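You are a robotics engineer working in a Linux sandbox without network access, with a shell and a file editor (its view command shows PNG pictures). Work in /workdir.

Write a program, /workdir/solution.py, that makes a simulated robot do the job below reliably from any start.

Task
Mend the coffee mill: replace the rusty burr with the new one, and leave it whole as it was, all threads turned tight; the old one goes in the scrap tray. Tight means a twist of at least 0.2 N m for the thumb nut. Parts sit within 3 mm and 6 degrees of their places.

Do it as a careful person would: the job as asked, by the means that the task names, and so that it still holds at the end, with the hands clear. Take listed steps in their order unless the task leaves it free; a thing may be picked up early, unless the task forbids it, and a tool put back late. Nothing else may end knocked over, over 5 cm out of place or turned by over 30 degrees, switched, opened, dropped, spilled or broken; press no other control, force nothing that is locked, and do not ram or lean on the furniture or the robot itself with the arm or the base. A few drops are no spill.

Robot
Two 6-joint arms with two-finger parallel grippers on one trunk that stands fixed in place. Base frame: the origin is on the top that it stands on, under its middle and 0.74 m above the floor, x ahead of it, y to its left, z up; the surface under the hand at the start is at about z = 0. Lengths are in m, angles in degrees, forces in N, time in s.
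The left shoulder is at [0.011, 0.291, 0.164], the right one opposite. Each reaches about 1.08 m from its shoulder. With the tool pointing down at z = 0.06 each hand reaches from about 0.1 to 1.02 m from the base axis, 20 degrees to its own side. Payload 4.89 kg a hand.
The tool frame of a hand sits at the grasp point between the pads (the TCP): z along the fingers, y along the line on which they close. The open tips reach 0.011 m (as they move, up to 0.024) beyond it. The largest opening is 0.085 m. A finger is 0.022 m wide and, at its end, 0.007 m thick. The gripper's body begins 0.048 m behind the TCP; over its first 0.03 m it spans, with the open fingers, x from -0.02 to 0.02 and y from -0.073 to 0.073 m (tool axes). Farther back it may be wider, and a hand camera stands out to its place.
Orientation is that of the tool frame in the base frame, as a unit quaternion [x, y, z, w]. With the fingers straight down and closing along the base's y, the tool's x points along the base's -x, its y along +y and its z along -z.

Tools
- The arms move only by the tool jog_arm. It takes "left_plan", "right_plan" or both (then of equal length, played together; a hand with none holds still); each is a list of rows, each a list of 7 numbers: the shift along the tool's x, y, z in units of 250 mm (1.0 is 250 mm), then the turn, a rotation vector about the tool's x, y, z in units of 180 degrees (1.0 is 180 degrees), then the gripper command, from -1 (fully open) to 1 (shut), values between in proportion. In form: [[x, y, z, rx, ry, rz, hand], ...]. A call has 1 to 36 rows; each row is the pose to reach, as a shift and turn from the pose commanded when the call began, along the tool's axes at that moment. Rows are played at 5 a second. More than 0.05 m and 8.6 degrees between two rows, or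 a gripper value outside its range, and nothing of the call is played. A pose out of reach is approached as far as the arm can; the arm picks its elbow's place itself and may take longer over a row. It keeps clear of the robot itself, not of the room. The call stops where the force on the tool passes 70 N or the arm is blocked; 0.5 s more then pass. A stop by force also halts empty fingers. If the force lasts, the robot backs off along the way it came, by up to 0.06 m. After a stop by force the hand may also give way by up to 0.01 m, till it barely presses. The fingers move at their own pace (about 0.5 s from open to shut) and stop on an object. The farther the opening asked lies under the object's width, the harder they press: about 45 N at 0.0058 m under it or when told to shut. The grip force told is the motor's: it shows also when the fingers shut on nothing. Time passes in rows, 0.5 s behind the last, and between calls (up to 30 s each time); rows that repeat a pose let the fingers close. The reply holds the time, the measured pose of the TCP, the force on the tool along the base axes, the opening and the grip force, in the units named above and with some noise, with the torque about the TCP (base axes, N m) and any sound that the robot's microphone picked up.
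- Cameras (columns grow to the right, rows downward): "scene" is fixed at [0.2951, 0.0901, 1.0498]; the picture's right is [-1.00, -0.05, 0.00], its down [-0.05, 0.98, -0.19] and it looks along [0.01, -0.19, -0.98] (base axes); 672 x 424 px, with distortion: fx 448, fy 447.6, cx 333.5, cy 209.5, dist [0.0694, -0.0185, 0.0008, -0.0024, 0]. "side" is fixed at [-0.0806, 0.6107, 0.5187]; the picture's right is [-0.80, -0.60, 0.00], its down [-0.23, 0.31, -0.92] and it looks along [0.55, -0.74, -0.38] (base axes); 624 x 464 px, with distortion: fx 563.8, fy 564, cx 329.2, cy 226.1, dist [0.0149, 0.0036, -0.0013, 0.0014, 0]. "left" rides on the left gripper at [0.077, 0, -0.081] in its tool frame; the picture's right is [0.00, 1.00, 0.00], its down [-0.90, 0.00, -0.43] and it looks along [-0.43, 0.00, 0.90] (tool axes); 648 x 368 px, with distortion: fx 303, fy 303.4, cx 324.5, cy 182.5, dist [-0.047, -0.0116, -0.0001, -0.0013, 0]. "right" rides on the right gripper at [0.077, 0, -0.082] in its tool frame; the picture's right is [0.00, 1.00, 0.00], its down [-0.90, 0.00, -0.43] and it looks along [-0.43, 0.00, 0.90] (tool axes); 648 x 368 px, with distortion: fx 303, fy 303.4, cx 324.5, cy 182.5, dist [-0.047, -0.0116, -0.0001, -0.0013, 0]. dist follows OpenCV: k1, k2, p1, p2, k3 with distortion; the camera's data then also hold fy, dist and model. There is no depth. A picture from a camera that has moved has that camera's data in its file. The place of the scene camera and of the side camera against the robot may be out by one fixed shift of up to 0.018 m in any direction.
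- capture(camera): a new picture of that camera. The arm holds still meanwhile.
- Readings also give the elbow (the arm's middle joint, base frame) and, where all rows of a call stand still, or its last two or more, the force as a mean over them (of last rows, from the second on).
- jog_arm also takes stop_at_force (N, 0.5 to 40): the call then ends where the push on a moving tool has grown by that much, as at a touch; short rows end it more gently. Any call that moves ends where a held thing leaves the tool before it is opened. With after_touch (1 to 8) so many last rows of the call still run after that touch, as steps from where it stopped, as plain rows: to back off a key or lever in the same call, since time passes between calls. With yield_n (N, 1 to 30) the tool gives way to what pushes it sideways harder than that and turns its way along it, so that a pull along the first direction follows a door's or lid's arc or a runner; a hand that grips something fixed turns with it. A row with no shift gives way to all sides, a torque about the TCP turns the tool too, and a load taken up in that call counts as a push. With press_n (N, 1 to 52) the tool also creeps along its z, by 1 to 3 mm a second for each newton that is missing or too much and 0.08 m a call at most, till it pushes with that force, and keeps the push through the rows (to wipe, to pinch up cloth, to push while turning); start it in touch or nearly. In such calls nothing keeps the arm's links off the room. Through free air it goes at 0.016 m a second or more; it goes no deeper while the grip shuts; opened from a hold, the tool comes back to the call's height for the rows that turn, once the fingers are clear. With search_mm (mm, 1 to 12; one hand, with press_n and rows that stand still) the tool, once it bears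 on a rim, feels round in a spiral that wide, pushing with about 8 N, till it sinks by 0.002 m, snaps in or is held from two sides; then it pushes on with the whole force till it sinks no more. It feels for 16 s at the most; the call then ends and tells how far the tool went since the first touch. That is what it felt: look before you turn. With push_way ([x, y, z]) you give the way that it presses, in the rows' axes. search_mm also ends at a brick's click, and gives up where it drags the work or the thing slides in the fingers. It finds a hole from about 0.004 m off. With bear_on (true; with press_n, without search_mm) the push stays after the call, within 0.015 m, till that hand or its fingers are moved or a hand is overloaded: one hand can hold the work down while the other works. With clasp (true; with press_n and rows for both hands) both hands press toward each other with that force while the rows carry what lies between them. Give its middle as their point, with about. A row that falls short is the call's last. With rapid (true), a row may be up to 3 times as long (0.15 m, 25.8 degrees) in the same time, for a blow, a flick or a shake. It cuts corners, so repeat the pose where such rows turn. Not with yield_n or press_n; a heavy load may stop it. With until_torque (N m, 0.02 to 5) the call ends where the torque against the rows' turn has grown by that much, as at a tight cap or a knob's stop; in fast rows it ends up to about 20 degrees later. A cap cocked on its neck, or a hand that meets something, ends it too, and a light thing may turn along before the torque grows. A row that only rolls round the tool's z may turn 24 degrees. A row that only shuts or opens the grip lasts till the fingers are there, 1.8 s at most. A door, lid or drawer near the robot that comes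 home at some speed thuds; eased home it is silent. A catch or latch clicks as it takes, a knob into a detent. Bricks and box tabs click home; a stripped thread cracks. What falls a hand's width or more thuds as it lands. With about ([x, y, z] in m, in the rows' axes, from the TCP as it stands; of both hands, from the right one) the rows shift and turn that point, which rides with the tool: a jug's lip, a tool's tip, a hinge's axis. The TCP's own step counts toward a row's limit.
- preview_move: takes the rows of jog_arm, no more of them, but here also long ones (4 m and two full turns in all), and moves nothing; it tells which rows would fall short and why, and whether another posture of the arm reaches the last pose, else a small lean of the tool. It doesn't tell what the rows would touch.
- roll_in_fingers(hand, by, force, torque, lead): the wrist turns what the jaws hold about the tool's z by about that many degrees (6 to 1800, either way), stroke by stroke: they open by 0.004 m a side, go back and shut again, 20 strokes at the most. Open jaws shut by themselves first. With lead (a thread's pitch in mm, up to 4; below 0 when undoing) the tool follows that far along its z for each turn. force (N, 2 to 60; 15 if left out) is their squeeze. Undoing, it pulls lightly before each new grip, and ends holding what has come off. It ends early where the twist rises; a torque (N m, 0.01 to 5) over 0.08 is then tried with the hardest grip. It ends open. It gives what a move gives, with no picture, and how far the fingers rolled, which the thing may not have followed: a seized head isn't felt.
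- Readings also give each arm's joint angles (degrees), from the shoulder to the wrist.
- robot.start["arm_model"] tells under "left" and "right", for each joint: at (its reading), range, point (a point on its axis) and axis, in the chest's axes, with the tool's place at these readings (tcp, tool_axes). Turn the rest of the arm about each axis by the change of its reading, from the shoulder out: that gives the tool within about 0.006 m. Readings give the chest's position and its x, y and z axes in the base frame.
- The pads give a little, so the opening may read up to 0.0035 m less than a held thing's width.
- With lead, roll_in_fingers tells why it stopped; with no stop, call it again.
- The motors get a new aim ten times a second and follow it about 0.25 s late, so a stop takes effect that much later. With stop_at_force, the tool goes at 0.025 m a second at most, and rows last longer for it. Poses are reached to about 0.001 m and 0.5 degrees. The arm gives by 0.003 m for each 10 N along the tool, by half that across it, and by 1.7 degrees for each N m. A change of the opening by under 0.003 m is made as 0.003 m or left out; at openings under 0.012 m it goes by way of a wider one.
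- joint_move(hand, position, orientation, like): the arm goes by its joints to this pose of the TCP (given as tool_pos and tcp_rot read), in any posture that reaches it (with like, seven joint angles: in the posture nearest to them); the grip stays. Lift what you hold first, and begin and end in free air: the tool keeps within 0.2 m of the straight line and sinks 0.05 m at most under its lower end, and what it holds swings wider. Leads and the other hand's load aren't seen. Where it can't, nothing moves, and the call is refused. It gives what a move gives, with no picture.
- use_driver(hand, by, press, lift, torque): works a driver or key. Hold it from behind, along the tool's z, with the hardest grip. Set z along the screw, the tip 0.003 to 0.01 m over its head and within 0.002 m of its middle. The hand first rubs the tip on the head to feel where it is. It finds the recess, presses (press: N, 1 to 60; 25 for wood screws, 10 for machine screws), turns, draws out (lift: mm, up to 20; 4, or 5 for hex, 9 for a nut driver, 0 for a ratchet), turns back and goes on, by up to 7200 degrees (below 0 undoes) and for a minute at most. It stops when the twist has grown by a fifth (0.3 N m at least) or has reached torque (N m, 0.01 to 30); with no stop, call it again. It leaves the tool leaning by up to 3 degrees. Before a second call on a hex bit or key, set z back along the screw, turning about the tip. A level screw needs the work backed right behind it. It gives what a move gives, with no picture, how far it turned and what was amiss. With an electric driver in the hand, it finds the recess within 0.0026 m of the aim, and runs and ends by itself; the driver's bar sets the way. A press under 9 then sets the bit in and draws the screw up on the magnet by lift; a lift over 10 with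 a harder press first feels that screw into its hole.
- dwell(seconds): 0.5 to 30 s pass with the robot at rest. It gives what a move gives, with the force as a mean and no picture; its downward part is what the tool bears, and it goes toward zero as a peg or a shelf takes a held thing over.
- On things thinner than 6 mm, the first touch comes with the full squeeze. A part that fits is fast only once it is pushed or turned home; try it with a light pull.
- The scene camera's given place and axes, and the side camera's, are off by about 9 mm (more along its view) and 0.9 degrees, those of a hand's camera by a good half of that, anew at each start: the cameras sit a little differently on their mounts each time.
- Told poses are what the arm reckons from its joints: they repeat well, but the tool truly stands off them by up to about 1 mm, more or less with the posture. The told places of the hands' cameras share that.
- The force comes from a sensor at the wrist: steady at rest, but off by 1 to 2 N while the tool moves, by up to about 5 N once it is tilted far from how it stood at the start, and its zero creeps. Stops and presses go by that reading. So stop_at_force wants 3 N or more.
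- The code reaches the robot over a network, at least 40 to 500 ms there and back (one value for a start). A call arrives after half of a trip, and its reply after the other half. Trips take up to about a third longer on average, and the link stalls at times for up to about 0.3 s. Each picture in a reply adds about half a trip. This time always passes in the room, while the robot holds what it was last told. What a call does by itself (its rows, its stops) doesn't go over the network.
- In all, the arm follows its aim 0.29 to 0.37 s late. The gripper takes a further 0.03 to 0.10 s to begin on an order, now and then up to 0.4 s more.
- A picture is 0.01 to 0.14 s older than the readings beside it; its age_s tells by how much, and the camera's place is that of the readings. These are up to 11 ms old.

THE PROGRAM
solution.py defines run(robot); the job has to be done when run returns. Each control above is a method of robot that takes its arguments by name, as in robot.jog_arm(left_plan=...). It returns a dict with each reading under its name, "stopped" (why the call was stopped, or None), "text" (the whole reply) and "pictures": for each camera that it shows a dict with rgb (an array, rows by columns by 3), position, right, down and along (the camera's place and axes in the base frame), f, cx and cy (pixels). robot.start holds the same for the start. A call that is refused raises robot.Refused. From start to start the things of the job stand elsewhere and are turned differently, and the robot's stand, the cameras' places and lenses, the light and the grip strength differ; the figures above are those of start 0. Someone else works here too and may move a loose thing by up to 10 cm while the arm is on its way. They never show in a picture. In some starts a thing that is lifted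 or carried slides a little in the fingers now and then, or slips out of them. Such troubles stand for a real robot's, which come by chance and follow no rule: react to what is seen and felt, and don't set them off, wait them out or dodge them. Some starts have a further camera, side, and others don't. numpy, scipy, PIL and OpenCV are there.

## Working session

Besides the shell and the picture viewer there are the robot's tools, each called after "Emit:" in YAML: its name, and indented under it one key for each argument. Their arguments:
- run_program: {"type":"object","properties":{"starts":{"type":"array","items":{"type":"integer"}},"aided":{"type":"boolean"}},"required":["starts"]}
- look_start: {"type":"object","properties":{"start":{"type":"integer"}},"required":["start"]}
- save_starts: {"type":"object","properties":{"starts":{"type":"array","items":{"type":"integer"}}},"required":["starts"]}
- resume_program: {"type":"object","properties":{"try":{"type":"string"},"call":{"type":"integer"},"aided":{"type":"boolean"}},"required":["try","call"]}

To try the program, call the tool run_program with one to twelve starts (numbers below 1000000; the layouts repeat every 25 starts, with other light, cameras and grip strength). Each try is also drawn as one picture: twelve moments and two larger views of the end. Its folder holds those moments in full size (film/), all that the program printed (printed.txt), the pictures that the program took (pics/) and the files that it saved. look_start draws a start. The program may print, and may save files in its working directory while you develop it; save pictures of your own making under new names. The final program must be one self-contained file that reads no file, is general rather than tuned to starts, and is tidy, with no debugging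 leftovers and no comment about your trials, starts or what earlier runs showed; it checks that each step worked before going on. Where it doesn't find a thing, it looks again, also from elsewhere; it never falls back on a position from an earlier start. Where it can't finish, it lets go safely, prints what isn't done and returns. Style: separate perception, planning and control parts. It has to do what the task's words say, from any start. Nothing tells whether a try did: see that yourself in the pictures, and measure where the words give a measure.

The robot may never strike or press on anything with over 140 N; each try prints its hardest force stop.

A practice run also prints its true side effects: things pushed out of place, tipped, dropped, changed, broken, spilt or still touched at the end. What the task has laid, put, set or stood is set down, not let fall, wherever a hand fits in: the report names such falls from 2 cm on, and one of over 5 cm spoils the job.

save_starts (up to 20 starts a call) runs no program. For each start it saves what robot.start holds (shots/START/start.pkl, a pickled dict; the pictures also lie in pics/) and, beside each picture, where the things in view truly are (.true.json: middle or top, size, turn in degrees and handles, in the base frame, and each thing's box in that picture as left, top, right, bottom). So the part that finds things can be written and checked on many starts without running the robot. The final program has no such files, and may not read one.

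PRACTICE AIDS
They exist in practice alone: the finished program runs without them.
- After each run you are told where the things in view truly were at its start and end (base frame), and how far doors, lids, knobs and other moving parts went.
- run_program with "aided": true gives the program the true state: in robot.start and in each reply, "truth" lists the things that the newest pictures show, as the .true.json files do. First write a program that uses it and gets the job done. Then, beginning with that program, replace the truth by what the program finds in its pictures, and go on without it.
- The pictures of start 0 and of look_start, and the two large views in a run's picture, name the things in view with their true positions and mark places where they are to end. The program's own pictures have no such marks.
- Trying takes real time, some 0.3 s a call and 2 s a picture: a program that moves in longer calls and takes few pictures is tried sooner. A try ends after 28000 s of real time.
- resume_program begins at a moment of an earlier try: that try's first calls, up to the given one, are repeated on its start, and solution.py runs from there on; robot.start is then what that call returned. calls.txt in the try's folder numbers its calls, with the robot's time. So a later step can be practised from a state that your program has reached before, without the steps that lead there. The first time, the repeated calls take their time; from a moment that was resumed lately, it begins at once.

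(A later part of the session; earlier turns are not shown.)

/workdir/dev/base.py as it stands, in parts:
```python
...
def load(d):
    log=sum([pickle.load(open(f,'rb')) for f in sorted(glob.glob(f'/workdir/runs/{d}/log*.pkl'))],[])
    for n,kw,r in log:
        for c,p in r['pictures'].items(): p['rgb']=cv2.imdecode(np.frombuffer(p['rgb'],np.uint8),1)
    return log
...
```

Emit:
run_program:
  starts: [700,702,704,706,708,710,712,714,716,718,720,722]

```text
start 700: the program ran to its end; ended at 661 s after 252 calls; force stops 0; side effects: none; picture: runs/040_start700/film.png
truly, at the start (base frame, m): coffee mill box middle [0.381, -0.092, 0.096], turned -53.0 degrees; new burr middle [0.244, -0.097, 0.014], turned -157.0 degrees; mill hopper middle [0.381, -0.092, 0.116], turned -53.0 degrees; hopper cover middle [0.381, -0.092, 0.152], turned -53.0 degrees; mill crank middle [0.406, -0.125, 0.186], turned -53.0 degrees; thumb nut middle [0.381, -0.092, 0.193], turned -53.0 degrees; scrap tray top [0.31, 0.18, 0.004], turned -90.0 degrees; leaflet middle [0.611, -0.25, 0.133], turned -97.0 degrees; scrap tray middle [0.31, 0.18, 0.011], turned -90.0 degrees
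truly, at the end (base frame, m): coffee mill box middle [0.381, -0.092, 0.096], turned -53.0 degrees; new burr middle [0.381, -0.093, 0.104], turned -149.0 degrees; mill hopper middle [0.381, -0.093, 0.116], turned -52.0 degrees; hopper cover middle [0.381, -0.093, 0.151], turned -53.0 degrees; mill crank middle [0.407, -0.125, 0.186], turned -52.0 degrees; thumb nut middle [0.381, -0.092, 0.193], turned -57.0 degrees; rusty burr middle [0.311, 0.18, 0.018], turned -84.0 degrees; scrap tray top [0.31, 0.18, 0.004], turned -90.0 degrees; scrap tray middle [0.31, 0.18, 0.011], turned -90.0 degrees
Trying again: the crank slipped from the fingers.
The mill is mended.

start 702: the program ran to its end; ended at 493 s after 208 calls; force stops 0; side effects: none; picture: runs/040_start702/film.png
truly, at the start (base frame, m): coffee mill box middle [0.316, -0.086, 0.096], turned -110.0 degrees; new burr middle [0.214, -0.231, 0.014], turned 68.0 degrees; mill hopper middle [0.316, -0.086, 0.116], turned -110.0 degrees; hopper cover middle [0.316, -0.086, 0.152], turned -110.0 degrees; mill crank middle [0.301, -0.125, 0.186], turned -110.0 degrees; thumb nut middle [0.316, -0.086, 0.193], turned -110.0 degrees; scrap tray top [0.21, 0.23, 0.004], turned -90.0 degrees; leaflet middle [0.538, -0.214, 0.133], turned -83.0 degrees
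truly, at the end (base frame, m): coffee mill box middle [0.316, -0.085, 0.096], turned -110.0 degrees; new burr middle [0.317, -0.085, 0.104], turned 76.0 degrees; mill hopper middle [0.316, -0.084, 0.116], turned -109.0 degrees; hopper cover middle [0.317, -0.085, 0.151], turned -110.0 degrees; mill crank middle [0.303, -0.124, 0.186], turned -109.0 degrees; thumb nut middle [0.316, -0.085, 0.193], turned 100.0 degrees; rusty burr middle [0.211, 0.231, 0.018], turned -165.0 degrees; scrap tray top [0.21, 0.23, 0.004], turned -90.0 degrees; scrap tray middle [0.21, 0.23, 0.011], turned -90.0 degrees
The mill is mended.

start 704: the program ran to its end; ended at 537 s after 282 calls; force stops 0; side effects: none; picture: runs/040_start704/film.png
truly, at the start (base frame, m): coffee mill box middle [0.189, -0.14, 0.096], turned -94.0 degrees; new burr middle [0.332, -0.251, 0.014], turned -90.0 degrees; mill hopper middle [0.189, -0.14, 0.116], turned -94.0 degrees; hopper cover middle [0.189, -0.14, 0.152], turned -94.0 degrees; mill crank middle [0.186, -0.182, 0.186], turned -94.0 degrees; thumb nut middle [0.189, -0.14, 0.193], turned -94.0 degrees; scrap tray top [0.26, 0.18, 0.004], turned -90.0 degrees; leaflet middle [0.549, -0.251, 0.133], turned -92.0 degrees
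truly, at the end (base frame, m): coffee mill box middle [0.187, -0.141, 0.096], turned -94.0 degrees; new burr middle [0.186, -0.141, 0.104], turned -109.0 degrees; mill hopper middle [0.187, -0.142, 0.116], turned -91.0 degrees; hopper cover middle [0.186, -0.141, 0.151], turned -95.0 degrees; mill crank middle [0.183, -0.182, 0.186], turned -96.0 degrees; thumb nut middle [0.187, -0.141, 0.193], turned -47.0 degrees; rusty burr middle [0.26, 0.18, 0.018], turned -136.0 degrees; scrap tray top [0.26, 0.18, 0.004], turned -90.0 degrees; scrap tray middle [0.26, 0.18, 0.011], turned -90.0 degrees
The mill is mended.

start 706: the program ran to its end; ended at 482 s after 206 calls; force stops 0; side effects: none; picture: runs/040_start706/film.png
truly, at the start (base frame, m): coffee mill box middle [0.29, -0.137, 0.096], turned -119.0 degrees; new burr middle [0.192, -0.359, 0.014], turned 125.0 degrees; mill hopper middle [0.29, -0.137, 0.116], turned -119.0 degrees; hopper cover middle [0.29, -0.137, 0.152], turned -119.0 degrees; mill crank middle [0.27, -0.174, 0.186], turned -119.0 degrees; thumb nut middle [0.29, -0.137, 0.193], turned -119.0 degrees; scrap tray top [0.26, 0.18, 0.004], turned -90.0 degrees; leaflet middle [0.526, -0.069, 0.133], turned -81.0 degrees
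truly, at the end (base frame, m): coffee mill box middle [0.29, -0.137, 0.096], turned -119.0 degrees; new burr middle [0.29, -0.137, 0.104], turned 124.0 degrees; mill hopper middle [0.29, -0.136, 0.116], turned -119.0 degrees; hopper cover middle [0.289, -0.137, 0.151], turned -120.0 degrees; mill crank middle [0.271, -0.173, 0.186], turned -118.0 degrees; thumb nut middle [0.29, -0.137, 0.193], turned 83.0 degrees; rusty burr middle [0.26, 0.181, 0.018], turned -166.0 degrees; scrap tray top [0.26, 0.18, 0.004], turned -90.0 degrees; scrap tray middle [0.26, 0.18, 0.011], turned -90.0 degrees
The mill is mended.

start 708: the program ran to its end; ended at 526 s after 237 calls; force stops 0; side effects: none; picture: runs/040_start708/film.png
truly, at the start (base frame, m): coffee mill box middle [0.24, -0.247, 0.096], turned -93.0 degrees; new burr middle [0.198, -0.4, 0.014], turned -76.0 degrees; mill hopper middle [0.24, -0.247, 0.116], turned -93.0 degrees; hopper cover middle [0.24, -0.247, 0.152], turned -93.0 degrees; mill crank middle [0.237, -0.289, 0.186], turned -93.0 degrees; thumb nut middle [0.24, -0.247, 0.193], turned -93.0 degrees; scrap tray top [0.26, 0.13, 0.004], turned -90.0 degrees; leaflet middle [0.52, -0.146, 0.133], turned -73.0 degrees
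truly, at the end (base frame, m): coffee mill box middle [0.24, -0.248, 0.096], turned -93.0 degrees; new burr middle [0.24, -0.247, 0.104], turned 12.0 degrees; mill hopper middle [0.24, -0.248, 0.116], turned -92.0 degrees; hopper cover middle [0.24, -0.248, 0.151], turned -86.0 degrees; mill crank middle [0.236, -0.289, 0.186], turned -96.0 degrees; thumb nut middle [0.24, -0.248, 0.193], turned -76.0 degrees; rusty burr middle [0.261, 0.13, 0.018], turned 180.0 degrees; scrap tray top [0.26, 0.13, 0.004], turned -90.0 degrees; scrap tray middle [0.26, 0.13, 0.011], turned -90.0 degrees
The mill is mended.

start 710: the program ran to its end; ended at 527 s after 216 calls; force stops 0; side effects: none; picture: runs/040_start710/film.png
truly, at the start (base frame, m): coffee mill box middle [0.184, -0.124, 0.096], turned -53.0 degrees; new burr middle [0.264, 0.097, 0.014], turned 113.0 degrees; mill hopper middle [0.184, -0.124, 0.116], turned -53.0 degrees; hopper cover middle [0.184, -0.124, 0.152], turned -53.0 degrees; mill crank middle [0.209, -0.157, 0.186], turned -53.0 degrees; thumb nut middle [0.184, -0.124, 0.193], turned -53.0 degrees; scrap tray top [0.36, 0.38, 0.004], turned -90.0 degrees; leaflet middle [0.545, 0.06, 0.133], turned -97.0 degrees
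truly, at the end (base frame, m): coffee mill box middle [0.183, -0.123, 0.096], turned -54.0 degrees; new burr middle [0.184, -0.123, 0.104], turned 148.0 degrees; mill hopper middle [0.184, -0.122, 0.116], turned -55.0 degrees; hopper cover middle [0.184, -0.123, 0.151], turned -54.0 degrees; mill crank middle [0.209, -0.156, 0.186], turned -53.0 degrees; thumb nut middle [0.183, -0.123, 0.193], turned 15.0 degrees; rusty burr middle [0.36, 0.381, 0.018], turned -135.0 degrees; scrap tray top [0.36, 0.38, 0.004], turned -90.0 degrees; scrap tray middle [0.36, 0.38, 0.011], turned -90.0 degrees
The mill is mended.

start 712: the program ran to its end; ended at 459 s after 212 calls; force stops 0; side effects: none; picture: runs/040_start712/film.png
truly, at the start (base frame, m): coffee mill box middle [0.436, -0.132, 0.096], turned -42.0 degrees; new burr middle [0.254, -0.343, 0.014], turned -52.0 degrees; mill hopper middle [0.436, -0.132, 0.116], turned -42.0 degrees; hopper cover middle [0.436, -0.132, 0.152], turned -42.0 degrees; mill crank middle [0.467, -0.16, 0.186], turned -42.0 degrees; thumb nut middle [0.436, -0.132, 0.193], turned -42.0 degrees; scrap tray top [0.36, 0.18, 0.004], turned -90.0 degrees; leaflet middle [0.685, -0.226, 0.133], turned -81.0 degrees; scrap tray middle [0.36, 0.18, 0.011], turned -90.0 degrees
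truly, at the end (base frame, m): coffee mill box middle [0.436, -0.132, 0.096], turned -42.0 degrees; new burr middle [0.437, -0.132, 0.104], turned -33.0 degrees; mill hopper middle [0.435, -0.133, 0.116], turned -40.0 degrees; hopper cover middle [0.436, -0.132, 0.151], turned -42.0 degrees; mill crank middle [0.468, -0.159, 0.186], turned -41.0 degrees; thumb nut middle [0.436, -0.132, 0.193], turned 17.0 degrees; rusty burr middle [0.36, 0.179, 0.018], turned -75.0 degrees; scrap tray top [0.36, 0.18, 0.004], turned -90.0 degrees; scrap tray middle [0.36, 0.18, 0.011], turned -90.0 degrees
The mill is mended.

start 714: the program ran to its end; ended at 432 s after 211 calls; force stops 0; side effects: none; picture: runs/040_start714/film.png
truly, at the start (base frame, m): coffee mill box middle [0.264, -0.112, 0.096], turned -100.0 degrees; new burr middle [0.246, -0.295, 0.014], turned -154.0 degrees; mill hopper middle [0.264, -0.112, 0.116], turned -100.0 degrees; hopper cover middle [0.264, -0.112, 0.152], turned -100.0 degrees; mill crank middle [0.257, -0.153, 0.186], turned -100.0 degrees; thumb nut middle [0.264, -0.112, 0.193], turned -100.0 degrees; scrap tray top [0.31, 0.13, 0.004], turned -90.0 degrees; leaflet middle [0.561, -0.102, 0.133], turned -78.0 degrees
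truly, at the end (base frame, m): coffee mill box middle [0.263, -0.113, 0.096], turned -101.0 degrees; new burr middle [0.263, -0.113, 0.104], turned -164.0 degrees; mill hopper middle [0.262, -0.113, 0.116], turned -104.0 degrees; hopper cover middle [0.263, -0.113, 0.151], turned -105.0 degrees; mill crank middle [0.255, -0.153, 0.186], turned -101.0 degrees; thumb nut middle [0.263, -0.113, 0.193], turned 117.0 degrees; rusty burr middle [0.311, 0.131, 0.018], turned -121.0 degrees; scrap tray top [0.31, 0.13, 0.004], turned -90.0 degrees; scrap tray middle [0.31, 0.13, 0.011], turned -90.0 degrees
The mill is mended.

start 716: the program ran to its end; ended at 642 s after 265 calls; force stops 0; side effects: none; picture: runs/040_start716/film.png
truly, at the start (base frame, m): coffee mill box middle [0.348, -0.181, 0.096], turned -125.0 degrees; new burr middle [0.29, -0.31, 0.014], turned 83.0 degrees; mill hopper middle [0.348, -0.181, 0.116], turned -125.0 degrees; hopper cover middle [0.348, -0.181, 0.152], turned -125.0 degrees; mill crank middle [0.324, -0.215, 0.186], turned -125.0 degrees; thumb nut middle [0.348, -0.181, 0.193], turned -125.0 degrees; scrap tray top [0.31, 0.13, 0.004], turned -90.0 degrees; leaflet middle [0.594, -0.194, 0.133], turned -94.0 degrees
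truly, at the end (base frame, m): coffee mill box middle [0.348, -0.181, 0.096], turned -126.0 degrees; new burr middle [0.349, -0.182, 0.104], turned 95.0 degrees; mill hopper middle [0.35, -0.181, 0.116], turned -127.0 degrees; hopper cover middle [0.349, -0.182, 0.151], turned 53.0 degrees; mill crank middle [0.325, -0.216, 0.186], turned -124.0 degrees; thumb nut middle [0.348, -0.181, 0.193], turned -65.0 degrees; rusty burr middle [0.31, 0.13, 0.018], turned 76.0 degrees; scrap tray top [0.31, 0.13, 0.004], turned -90.0 degrees; scrap tray middle [0.31, 0.13, 0.011], turned -90.0 degrees
Trying again: the cover slipped from the fingers.
The mill is mended.

start 718: the program ran to its end; ended at 496 s after 216 calls; force stops 0; side effects: none; picture: runs/040_start718/film.png
truly, at the start (base frame, m): coffee mill box middle [0.284, -0.235, 0.096], turned -109.0 degrees; new burr middle [0.074, -0.094, 0.014], turned -67.0 degrees; mill hopper middle [0.284, -0.235, 0.116], turned -109.0 degrees; hopper cover middle [0.284, -0.235, 0.152], turned -109.0 degrees; mill crank middle [0.27, -0.275, 0.186], turned -109.0 degrees; thumb nut middle [0.284, -0.235, 0.193], turned -109.0 degrees; scrap tray top [0.21, 0.23, 0.004], turned -90.0 degrees; leaflet middle [0.55, -0.196, 0.133], turned -95.0 degrees
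truly, at the end (base frame, m): coffee mill box middle [0.284, -0.235, 0.096], turned -109.0 degrees; new burr middle [0.283, -0.236, 0.104], turned -26.0 degrees; mill hopper middle [0.282, -0.236, 0.116], turned -112.0 degrees; hopper cover middle [0.283, -0.236, 0.151], turned -109.0 degrees; mill crank middle [0.269, -0.274, 0.186], turned -112.0 degrees; thumb nut middle [0.284, -0.235, 0.193], turned 108.0 degrees; rusty burr middle [0.209, 0.229, 0.018], turned -150.0 degrees; scrap tray top [0.21, 0.23, 0.004], turned -90.0 degrees; scrap tray middle [0.21, 0.23, 0.011], turned -90.0 degrees
The mill is mended.

start 720: the program ran to its end; ended at 467 s after 212 calls; force stops 0; side effects: none; picture: runs/040_start720/film.png
truly, at the start (base frame, m): coffee mill box middle [0.269, -0.154, 0.096], turned -69.0 degrees; new burr middle [0.048, -0.24, 0.014], turned -161.0 degrees; mill hopper middle [0.269, -0.154, 0.116], turned -69.0 degrees; hopper cover middle [0.269, -0.154, 0.152], turned -69.0 degrees; mill crank middle [0.283, -0.193, 0.186], turned -69.0 degrees; thumb nut middle [0.269, -0.154, 0.193], turned -69.0 degrees; scrap tray top [0.26, 0.18, 0.004], turned -90.0 degrees; leaflet middle [0.511, -0.101, 0.133], turned -88.0 degrees
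truly, at the end (base frame, m): coffee mill box middle [0.268, -0.154, 0.096], turned -70.0 degrees; new burr middle [0.267, -0.155, 0.104], turned -127.0 degrees; mill hopper middle [0.266, -0.154, 0.116], turned -72.0 degrees; hopper cover middle [0.267, -0.154, 0.152], turned -69.0 degrees; mill crank middle [0.281, -0.193, 0.186], turned -71.0 degrees; thumb nut middle [0.268, -0.154, 0.193], turned -81.0 degrees; rusty burr middle [0.261, 0.18, 0.018], turned -105.0 degrees; scrap tray top [0.26, 0.18, 0.004], turned -90.0 degrees; scrap tray middle [0.26, 0.18, 0.011], turned -90.0 degrees
The mill is mended.

start 722: the program ran to its end; ended at 556 s after 244 calls; force stops 0; side effects: none; picture: runs/040_start722/film.png
truly, at the start (base frame, m): coffee mill box middle [0.209, -0.077, 0.096], turned -148.0 degrees; new burr middle [0.266, -0.206, 0.014], turned 57.0 degrees; mill hopper middle [0.209, -0.077, 0.116], turned -148.0 degrees; hopper cover middle [0.209, -0.077, 0.152], turned -148.0 degrees; mill crank middle [0.173, -0.099, 0.186], turned -148.0 degrees; thumb nut middle [0.209, -0.077, 0.193], turned -148.0 degrees; scrap tray top [0.21, 0.23, 0.004], turned -90.0 degrees; leaflet middle [0.549, -0.195, 0.133], turned -90.0 degrees
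truly, at the end (base frame, m): coffee mill box middle [0.208, -0.076, 0.096], turned -148.0 degrees; new burr middle [0.208, -0.076, 0.104], turned 44.0 degrees; mill hopper middle [0.207, -0.076, 0.116], turned -150.0 degrees; hopper cover middle [0.208, -0.076, 0.152], turned -148.0 degrees; mill crank middle [0.174, -0.099, 0.186], turned -146.0 degrees; thumb nut middle [0.208, -0.076, 0.193], turned 84.0 degrees; rusty burr middle [0.209, 0.232, 0.018], turned -164.0 degrees; scrap tray top [0.21, 0.232, 0.004], turned -88.0 degrees; scrap tray middle [0.21, 0.232, 0.011], turned -88.0 degrees
Trying again: the hopper slipped from the fingers.
The mill is mended.
```

View /workdir/runs/040_start716/film.png

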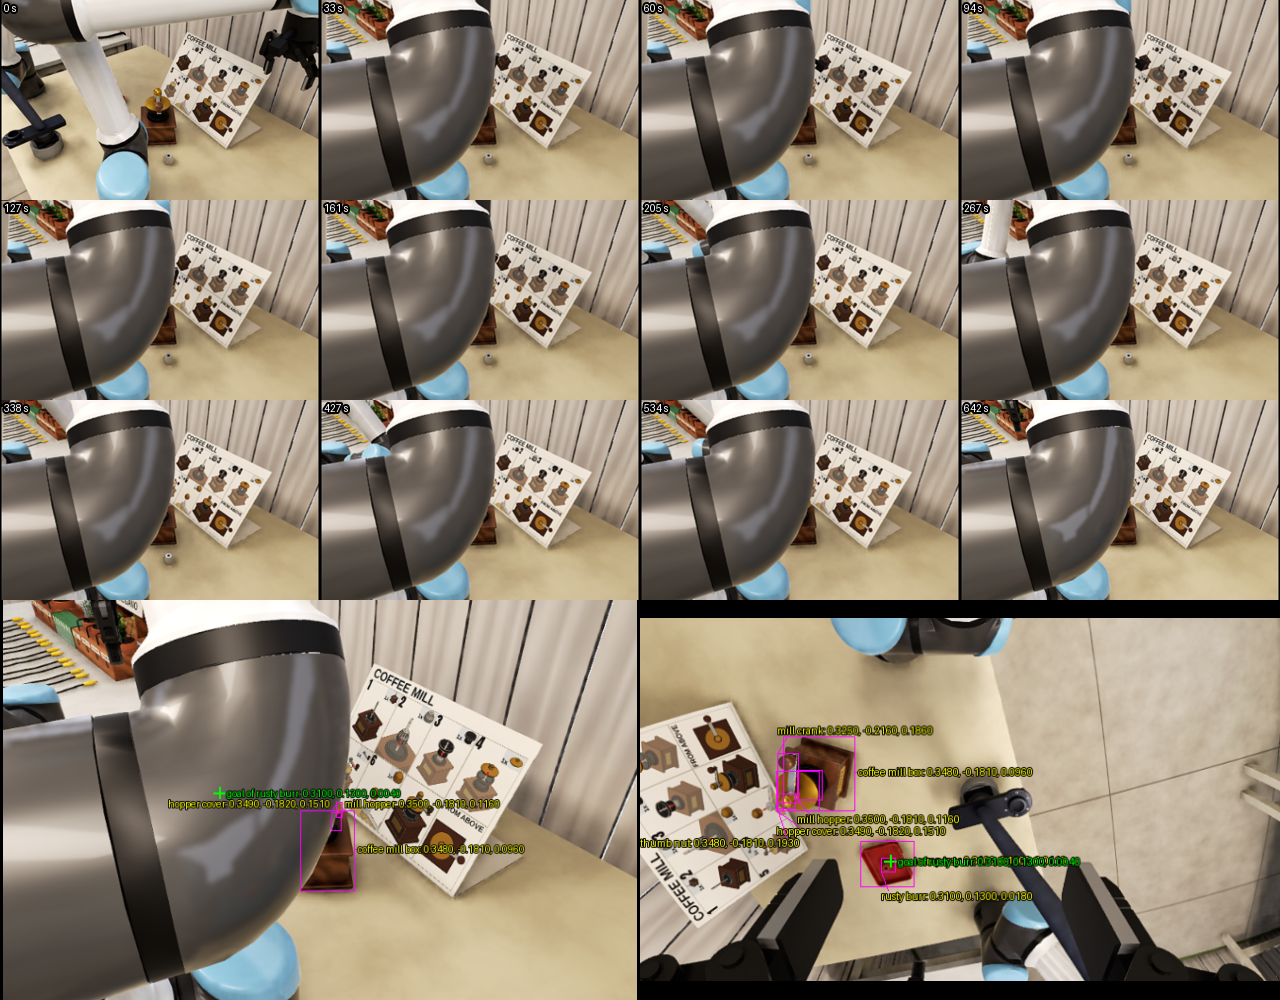

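Emit:
run_program:
  starts: [701,703,705,707,709,711,713,715,717,719,721,723]

```text
start 701: the program ran to its end; ended at 475 s after 223 calls; force stops 0; side effects: none; picture: runs/041_start701/film.png
truly, at the start (base frame, m): coffee mill box middle [0.386, -0.182, 0.096], turned -52.0 degrees; new burr middle [0.336, -0.321, 0.014], turned 129.0 degrees; mill hopper middle [0.386, -0.182, 0.116], turned -52.0 degrees; hopper cover middle [0.386, -0.182, 0.152], turned -52.0 degrees; mill crank middle [0.412, -0.215, 0.186], turned -52.0 degrees; thumb nut middle [0.386, -0.182, 0.193], turned -52.0 degrees; scrap tray top [0.36, 0.13, 0.004], turned -90.0 degrees; leaflet middle [0.687, -0.252, 0.133], turned -84.0 degrees; scrap tray middle [0.36, 0.13, 0.011], turned -90.0 degrees
truly, at the end (base frame, m): coffee mill box middle [0.388, -0.181, 0.096], turned -52.0 degrees; new burr middle [0.388, -0.181, 0.104], turned 137.0 degrees; mill hopper middle [0.389, -0.182, 0.116], turned -52.0 degrees; hopper cover middle [0.388, -0.181, 0.151], turned -52.0 degrees; mill crank middle [0.414, -0.213, 0.186], turned -50.0 degrees; thumb nut middle [0.388, -0.181, 0.193], turned -17.0 degrees; rusty burr middle [0.36, 0.13, 0.018], turned 135.0 degrees; scrap tray top [0.36, 0.13, 0.004], turned -90.0 degrees; scrap tray middle [0.36, 0.13, 0.011], turned -90.0 degrees
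The mill is mended.

start 703: the program ran to its end; ended at 522 s after 222 calls; force stops 0; side effects: none; picture: runs/041_start703/film.png
truly, at the start (base frame, m): coffee mill box middle [0.173, -0.205, 0.096], turned -83.0 degrees; new burr middle [0.17, -0.333, 0.014], turned -76.0 degrees; mill hopper middle [0.173, -0.205, 0.116], turned -83.0 degrees; hopper cover middle [0.173, -0.205, 0.152], turned -83.0 degrees; mill crank middle [0.178, -0.247, 0.186], turned -83.0 degrees; thumb nut middle [0.173, -0.205, 0.193], turned -83.0 degrees; scrap tray top [0.16, 0.13, 0.004], turned -90.0 degrees; leaflet middle [0.429, -0.11, 0.133], turned -73.0 degrees
truly, at the end (base frame, m): coffee mill box middle [0.173, -0.205, 0.096], turned -83.0 degrees; new burr middle [0.173, -0.206, 0.104], turned -86.0 degrees; mill hopper middle [0.172, -0.205, 0.116], turned -88.0 degrees; hopper cover middle [0.172, -0.205, 0.151], turned -83.0 degrees; mill crank middle [0.177, -0.246, 0.186], turned -84.0 degrees; thumb nut middle [0.173, -0.205, 0.193], turned -50.0 degrees; rusty burr middle [0.161, 0.131, 0.018], turned -141.0 degrees; scrap tray top [0.16, 0.13, 0.004], turned -90.0 degrees; scrap tray middle [0.16, 0.13, 0.011], turned -90.0 degrees
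The mill is mended.

start 705: the program ran to its end; ended at 511 s after 264 calls; force stops 0; side effects: none; picture: runs/041_start705/film.png
truly, at the start (base frame, m): coffee mill box middle [0.377, -0.014, 0.096], turned -94.0 degrees; new burr middle [0.272, -0.3, 0.014], turned 130.0 degrees; mill hopper middle [0.377, -0.014, 0.116], turned -94.0 degrees; hopper cover middle [0.377, -0.014, 0.152], turned -94.0 degrees; mill crank middle [0.374, -0.056, 0.186], turned -94.0 degrees; thumb nut middle [0.377, -0.014, 0.193], turned -94.0 degrees; scrap tray top [0.31, 0.18, 0.004], turned -90.0 degrees; leaflet middle [0.661, -0.068, 0.133], turned -86.0 degrees; scrap tray middle [0.31, 0.18, 0.011], turned -90.0 degrees
truly, at the end (base frame, m): coffee mill box middle [0.377, -0.012, 0.096], turned -95.0 degrees; new burr middle [0.377, -0.012, 0.104], turned 124.0 degrees; mill hopper middle [0.376, -0.013, 0.116], turned -114.0 degrees; hopper cover middle [0.377, -0.012, 0.151], turned -95.0 degrees; mill crank middle [0.374, -0.053, 0.186], turned -94.0 degrees; thumb nut middle [0.377, -0.012, 0.193], turned 156.0 degrees; rusty burr middle [0.31, 0.181, 0.018], turned -151.0 degrees; scrap tray top [0.31, 0.18, 0.004], turned -90.0 degrees; scrap tray middle [0.31, 0.18, 0.011], turned -90.0 degrees
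Trying again: the hopper could not be reached: the fingers met something.
The mill is mended.

start 707: the program ran to its end; ended at 464 s after 211 calls; force stops 0; side effects: none; picture: runs/041_start707/film.png
truly, at the start (base frame, m): coffee mill box middle [0.363, -0.077, 0.096], turned -92.0 degrees; new burr middle [0.233, -0.155, 0.014], turned 2.0 degrees; mill hopper middle [0.363, -0.077, 0.116], turned -92.0 degrees; hopper cover middle [0.363, -0.077, 0.152], turned -92.0 degrees; mill crank middle [0.362, -0.119, 0.186], turned -92.0 degrees; thumb nut middle [0.363, -0.077, 0.193], turned -92.0 degrees; scrap tray top [0.31, 0.28, 0.004], turned -90.0 degrees; leaflet middle [0.588, -0.08, 0.133], turned -94.0 degrees
truly, at the end (base frame, m): coffee mill box middle [0.364, -0.077, 0.096], turned -93.0 degrees; new burr middle [0.364, -0.077, 0.104], turned -1.0 degrees; mill hopper middle [0.365, -0.077, 0.116], turned -93.0 degrees; hopper cover middle [0.364, -0.076, 0.151], turned -93.0 degrees; mill crank middle [0.363, -0.118, 0.186], turned -91.0 degrees; thumb nut middle [0.364, -0.077, 0.193], turned 126.0 degrees; rusty burr middle [0.31, 0.28, 0.018], turned -150.0 degrees; scrap tray top [0.31, 0.28, 0.004], turned -90.0 degrees; scrap tray middle [0.31, 0.28, 0.011], turned -90.0 degrees
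The mill is mended.

start 709: the program ran to its end; ended at 576 s after 248 calls; force stops 0; side effects: none; picture: runs/041_start709/film.png
truly, at the start (base frame, m): coffee mill box middle [0.388, -0.038, 0.096], turned -98.0 degrees; new burr middle [0.273, -0.163, 0.014], turned 156.0 degrees; mill hopper middle [0.388, -0.038, 0.116], turned -98.0 degrees; hopper cover middle [0.388, -0.038, 0.152], turned -98.0 degrees; mill crank middle [0.383, -0.08, 0.186], turned -98.0 degrees; thumb nut middle [0.388, -0.038, 0.193], turned -98.0 degrees; scrap tray top [0.31, 0.23, 0.004], turned -90.0 degrees; leaflet middle [0.632, -0.115, 0.133], turned -99.0 degrees; scrap tray middle [0.31, 0.23, 0.011], turned -90.0 degrees
truly, at the end (base frame, m): coffee mill box middle [0.388, -0.036, 0.096], turned -98.0 degrees; new burr middle [0.388, -0.036, 0.104], turned 163.0 degrees; mill hopper middle [0.387, -0.035, 0.116], turned -101.0 degrees; hopper cover middle [0.388, -0.036, 0.151], turned -96.0 degrees; mill crank middle [0.383, -0.077, 0.186], turned -97.0 degrees; thumb nut middle [0.388, -0.036, 0.193], turned 141.0 degrees; rusty burr middle [0.309, 0.231, 0.018], turned -151.0 degrees; scrap tray top [0.31, 0.23, 0.004], turned -90.0 degrees; scrap tray middle [0.31, 0.23, 0.011], turned -90.0 degrees
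Trying again: the cover has moved.
The mill is mended.

start 711: the program ran to its end; ended at 486 s after 226 calls; force stops 0; side effects: none; picture: runs/041_start711/film.png
truly, at the start (base frame, m): coffee mill box middle [0.2, -0.182, 0.096], turned -77.0 degrees; new burr middle [0.217, -0.347, 0.014], turned -151.0 degrees; mill hopper middle [0.2, -0.182, 0.116], turned -77.0 degrees; hopper cover middle [0.2, -0.182, 0.152], turned -77.0 degrees; mill crank middle [0.21, -0.222, 0.186], turned -77.0 degrees; thumb nut middle [0.2, -0.182, 0.193], turned -77.0 degrees; scrap tray top [0.26, 0.23, 0.004], turned -90.0 degrees; leaflet middle [0.48, -0.18, 0.133], turned -81.0 degrees
truly, at the end (base frame, m): coffee mill box middle [0.2, -0.182, 0.096], turned -77.0 degrees; mill hopper middle [0.199, -0.182, 0.116], turned -75.0 degrees; hopper cover middle [0.2, -0.181, 0.151], turned -79.0 degrees; mill crank middle [0.209, -0.222, 0.186], turned -77.0 degrees; thumb nut middle [0.2, -0.182, 0.193], turned -63.0 degrees; rusty burr middle [0.259, 0.231, 0.018], turned -136.0 degrees; scrap tray top [0.26, 0.23, 0.004], turned -90.0 degrees; scrap tray middle [0.26, 0.23, 0.011], turned -90.0 degrees
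Trying again: the hopper slipped from the fingers.
The mill is mended.

start 713: the program ran to its end; ended at 506 s after 225 calls; force stops 0; side effects: none; picture: runs/041_start713/film.png
truly, at the start (base frame, m): coffee mill box middle [0.146, -0.064, 0.096], turned -87.0 degrees; new burr middle [0.303, -0.325, 0.014], turned 66.0 degrees; mill hopper middle [0.146, -0.064, 0.116], turned -87.0 degrees; hopper cover middle [0.146, -0.064, 0.152], turned -87.0 degrees; mill crank middle [0.148, -0.106, 0.186], turned -87.0 degrees; thumb nut middle [0.146, -0.064, 0.193], turned -87.0 degrees; scrap tray top [0.21, 0.18, 0.004], turned -90.0 degrees; leaflet middle [0.458, -0.254, 0.133], turned -94.0 degrees
truly, at the end (base frame, m): coffee mill box middle [0.146, -0.063, 0.096], turned -88.0 degrees; new burr middle [0.147, -0.063, 0.104], turned 158.0 degrees; mill hopper middle [0.147, -0.062, 0.116], turned -91.0 degrees; hopper cover middle [0.147, -0.063, 0.151], turned -88.0 degrees; mill crank middle [0.15, -0.104, 0.186], turned -86.0 degrees; thumb nut middle [0.146, -0.063, 0.193], turned 75.0 degrees; rusty burr middle [0.212, 0.181, 0.018], turned -8.0 degrees; scrap tray top [0.21, 0.18, 0.004], turned -90.0 degrees; scrap tray middle [0.21, 0.18, 0.011], turned -90.0 degrees
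Trying again: the thumb nut did not show where it was expected.
The mill is mended.

start 715: the program ran to its end; ended at 466 s after 226 calls; force stops 0; side effects: none; picture: runs/041_start715/film.png
truly, at the start (base frame, m): coffee mill box middle [0.241, -0.047, 0.096], turned -93.0 degrees; new burr middle [0.344, -0.399, 0.014], turned 130.0 degrees; mill hopper middle [0.241, -0.047, 0.116], turned -93.0 degrees; hopper cover middle [0.241, -0.047, 0.152], turned -93.0 degrees; mill crank middle [0.239, -0.089, 0.186], turned -93.0 degrees; thumb nut middle [0.241, -0.047, 0.193], turned -93.0 degrees; scrap tray top [0.36, 0.23, 0.004], turned -90.0 degrees; leaflet middle [0.694, -0.194, 0.133], turned -85.0 degrees
truly, at the end (base frame, m): coffee mill box middle [0.238, -0.048, 0.096], turned -93.0 degrees; new burr middle [0.238, -0.047, 0.104], turned 97.0 degrees; mill hopper middle [0.237, -0.048, 0.116], turned -91.0 degrees; hopper cover middle [0.237, -0.047, 0.151], turned -94.0 degrees; mill crank middle [0.235, -0.089, 0.186], turned -94.0 degrees; thumb nut middle [0.238, -0.048, 0.193], turned 123.0 degrees; rusty burr middle [0.359, 0.23, 0.018], turned 16.0 degrees; scrap tray top [0.36, 0.23, 0.004], turned -90.0 degrees; scrap tray middle [0.36, 0.23, 0.011], turned -90.0 degrees
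Trying again: the rusty burr slipped from the fingers.
The mill is mended.

start 717: the program ran to its end; ended at 477 s after 211 calls; force stops 0; side effects: none; picture: runs/041_start717/film.png
truly, at the start (base frame, m): coffee mill box middle [0.252, -0.063, 0.096], turned -151.0 degrees; new burr middle [0.205, -0.402, 0.014], turned -124.0 degrees; mill hopper middle [0.252, -0.063, 0.116], turned -151.0 degrees; hopper cover middle [0.252, -0.063, 0.152], turned -151.0 degrees; mill crank middle [0.216, -0.083, 0.186], turned -151.0 degrees; thumb nut middle [0.252, -0.063, 0.193], turned -151.0 degrees; scrap tray top [0.26, 0.23, 0.004], turned -90.0 degrees; leaflet middle [0.505, -0.174, 0.133], turned -80.0 degrees
truly, at the end (base frame, m): coffee mill box middle [0.253, -0.064, 0.096], turned -152.0 degrees; new burr middle [0.253, -0.064, 0.104], turned -141.0 degrees; mill hopper middle [0.253, -0.065, 0.116], turned -156.0 degrees; hopper cover middle [0.253, -0.064, 0.151], turned -152.0 degrees; mill crank middle [0.217, -0.084, 0.186], turned -151.0 degrees; thumb nut middle [0.253, -0.064, 0.193], turned 66.0 degrees; rusty burr middle [0.262, 0.23, 0.018], turned -180.0 degrees; scrap tray top [0.26, 0.23, 0.004], turned -90.0 degrees; scrap tray middle [0.26, 0.23, 0.011], turned -90.0 degrees
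The mill is mended.

start 719: the program ran to its end; ended at 587 s after 296 calls; force stops 0; side effects: none; picture: runs/041_start719/film.png
truly, at the start (base frame, m): coffee mill box middle [0.301, -0.127, 0.096], turned -61.0 degrees; new burr middle [0.138, -0.1, 0.014], turned 127.0 degrees; mill hopper middle [0.301, -0.127, 0.116], turned -61.0 degrees; hopper cover middle [0.301, -0.127, 0.152], turned -61.0 degrees; mill crank middle [0.322, -0.164, 0.186], turned -61.0 degrees; thumb nut middle [0.301, -0.127, 0.193], turned -61.0 degrees; scrap tray top [0.26, 0.23, 0.004], turned -90.0 degrees; leaflet middle [0.537, -0.006, 0.133], turned -84.0 degrees
truly, at the end (base frame, m): coffee mill box middle [0.301, -0.128, 0.096], turned -61.0 degrees; mill hopper middle [0.301, -0.129, 0.116], turned -55.0 degrees; hopper cover middle [0.301, -0.128, 0.151], turned -61.0 degrees; mill crank middle [0.321, -0.164, 0.186], turned -61.0 degrees; thumb nut middle [0.301, -0.128, 0.193], turned -19.0 degrees; rusty burr middle [0.26, 0.229, 0.018], turned 120.0 degrees; scrap tray top [0.26, 0.23, 0.004], turned -90.0 degrees; scrap tray middle [0.26, 0.23, 0.011], turned -90.0 degrees
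The mill is mended.

start 721: the program ran to its end; ended at 522 s after 210 calls; force stops 0; side effects: none; picture: runs/041_start721/film.png
truly, at the start (base frame, m): coffee mill box middle [0.347, -0.085, 0.096], turned -83.0 degrees; new burr middle [0.22, -0.196, 0.014], turned 112.0 degrees; mill hopper middle [0.347, -0.085, 0.116], turned -83.0 degrees; hopper cover middle [0.347, -0.085, 0.152], turned -83.0 degrees; mill crank middle [0.352, -0.126, 0.186], turned -83.0 degrees; thumb nut middle [0.347, -0.085, 0.193], turned -83.0 degrees; scrap tray top [0.31, 0.23, 0.004], turned -90.0 degrees; leaflet middle [0.636, -0.003, 0.133], turned -79.0 degrees; scrap tray middle [0.31, 0.23, 0.011], turned -90.0 degrees
truly, at the end (base frame, m): coffee mill box middle [0.347, -0.085, 0.096], turned -83.0 degrees; new burr middle [0.346, -0.085, 0.104], turned 118.0 degrees; mill hopper middle [0.345, -0.086, 0.116], turned -82.0 degrees; hopper cover middle [0.347, -0.085, 0.151], turned -83.0 degrees; mill crank middle [0.353, -0.126, 0.186], turned -82.0 degrees; thumb nut middle [0.347, -0.085, 0.193], turned -16.0 degrees; rusty burr middle [0.311, 0.229, 0.018], turned -149.0 degrees; scrap tray top [0.31, 0.23, 0.004], turned -90.0 degrees; scrap tray middle [0.31, 0.23, 0.011], turned -90.0 degrees
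The mill is mended.

start 723: the program ran to its end; ended at 490 s after 234 calls; force stops 0; side effects: none; picture: runs/041_start723/film.png
truly, at the start (base frame, m): coffee mill box middle [0.244, -0.189, 0.096], turned -62.0 degrees; new burr middle [0.271, -0.011, 0.014], turned 57.0 degrees; mill hopper middle [0.244, -0.189, 0.116], turned -62.0 degrees; hopper cover middle [0.244, -0.189, 0.152], turned -62.0 degrees; mill crank middle [0.264, -0.226, 0.186], turned -62.0 degrees; thumb nut middle [0.244, -0.189, 0.193], turned -62.0 degrees; scrap tray top [0.31, 0.23, 0.004], turned -90.0 degrees; leaflet middle [0.658, -0.179, 0.133], turned -93.0 degrees
truly, at the end (base frame, m): coffee mill box middle [0.244, -0.188, 0.096], turned -63.0 degrees; new burr middle [0.244, -0.188, 0.104], turned 68.0 degrees; mill hopper middle [0.244, -0.187, 0.116], turned -45.0 degrees; hopper cover middle [0.244, -0.188, 0.151], turned -62.0 degrees; mill crank middle [0.263, -0.225, 0.186], turned -62.0 degrees; thumb nut middle [0.244, -0.188, 0.193], turned -32.0 degrees; rusty burr middle [0.31, 0.231, 0.018], turned -60.0 degrees; scrap tray top [0.31, 0.23, 0.004], turned -90.0 degrees; scrap tray middle [0.31, 0.23, 0.011], turned -90.0 degrees
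Trying again: the hopper did not show where it was expected.
The mill is mended.
```

```bash
cd /workdir && cat > /tmp/p.py <<'E'
import cv2,json,glob,numpy as np
rows=[]
for d,m in (('041_start711',(0.2,-0.182)),('041_start719',(0.301,-0.128)),('041_start723',(0.244,-0.188))):
    ims=[]
    for f in sorted(glob.glob(f'/workdir/runs/{d}/pics/*_left.json')):
        n=int(f[-13:-10]); j=json.load(open(f))
        v=np.array([*m,0.115])-j['position']; z=v@j['along']
        if n<125 or not 0.1<z<0.33: continue
        u,w=j['cx']+j['f']*(v@j['right'])/z, j['cy']+j['f']*(v@j['down'])/z
        r=int(0.07*j['f']/z)
        if abs(u-j['cx'])>110 or not 30<w<340: continue
        im=cv2.getRectSubPix(cv2.imread(f[:-4]+'png'),(2*r,2*r),(float(u),float(w)))
        im=cv2.resize(im,(200,200),interpolation=cv2.INTER_CUBIC)[::-1,::-1].copy()
        cv2.putText(im,f'{d[-3:]}:{n}',(3,14),0,0.5,(0,255,255),1); ims.append(im)
    ims=(ims+[np.zeros((200,200,3),np.uint8)]*8)[:8]; rows.append(np.hstack(ims))
cv2.imwrite('/tmp/m.png',np.vstack(rows))
E
python3 /tmp/p.py; md5sum solution.py final_v5.py runs/041_start723/solution.py runs/040_start700/solution.py
```

```text
51c5f9e0877fb45a2b31fd693afab47e  solution.py
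51c5f9e0877fb45a2b31fd693afab47e  final_v5.py
51c5f9e0877fb45a2b31fd693afab47e  runs/041_start723/solution.py
51c5f9e0877fb45a2b31fd693afab47e  runs/040_start700/solution.py
```

View /tmp/m.png

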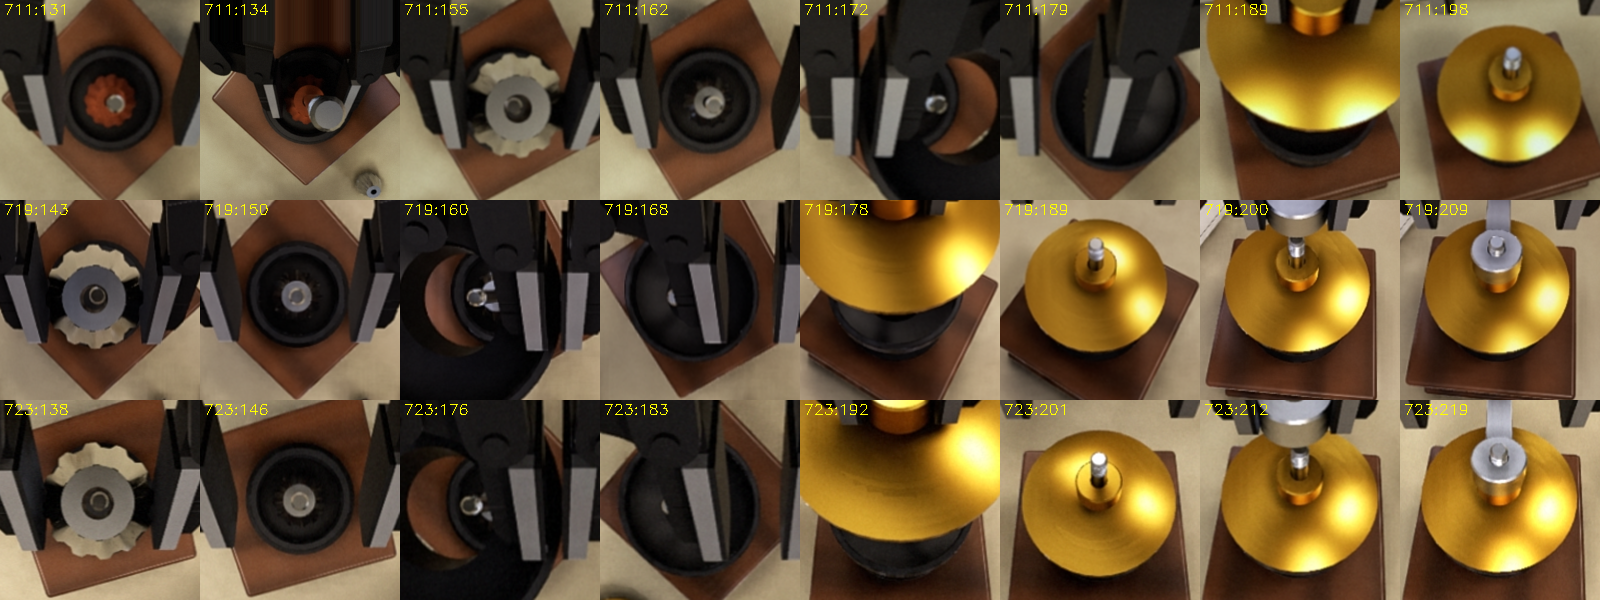

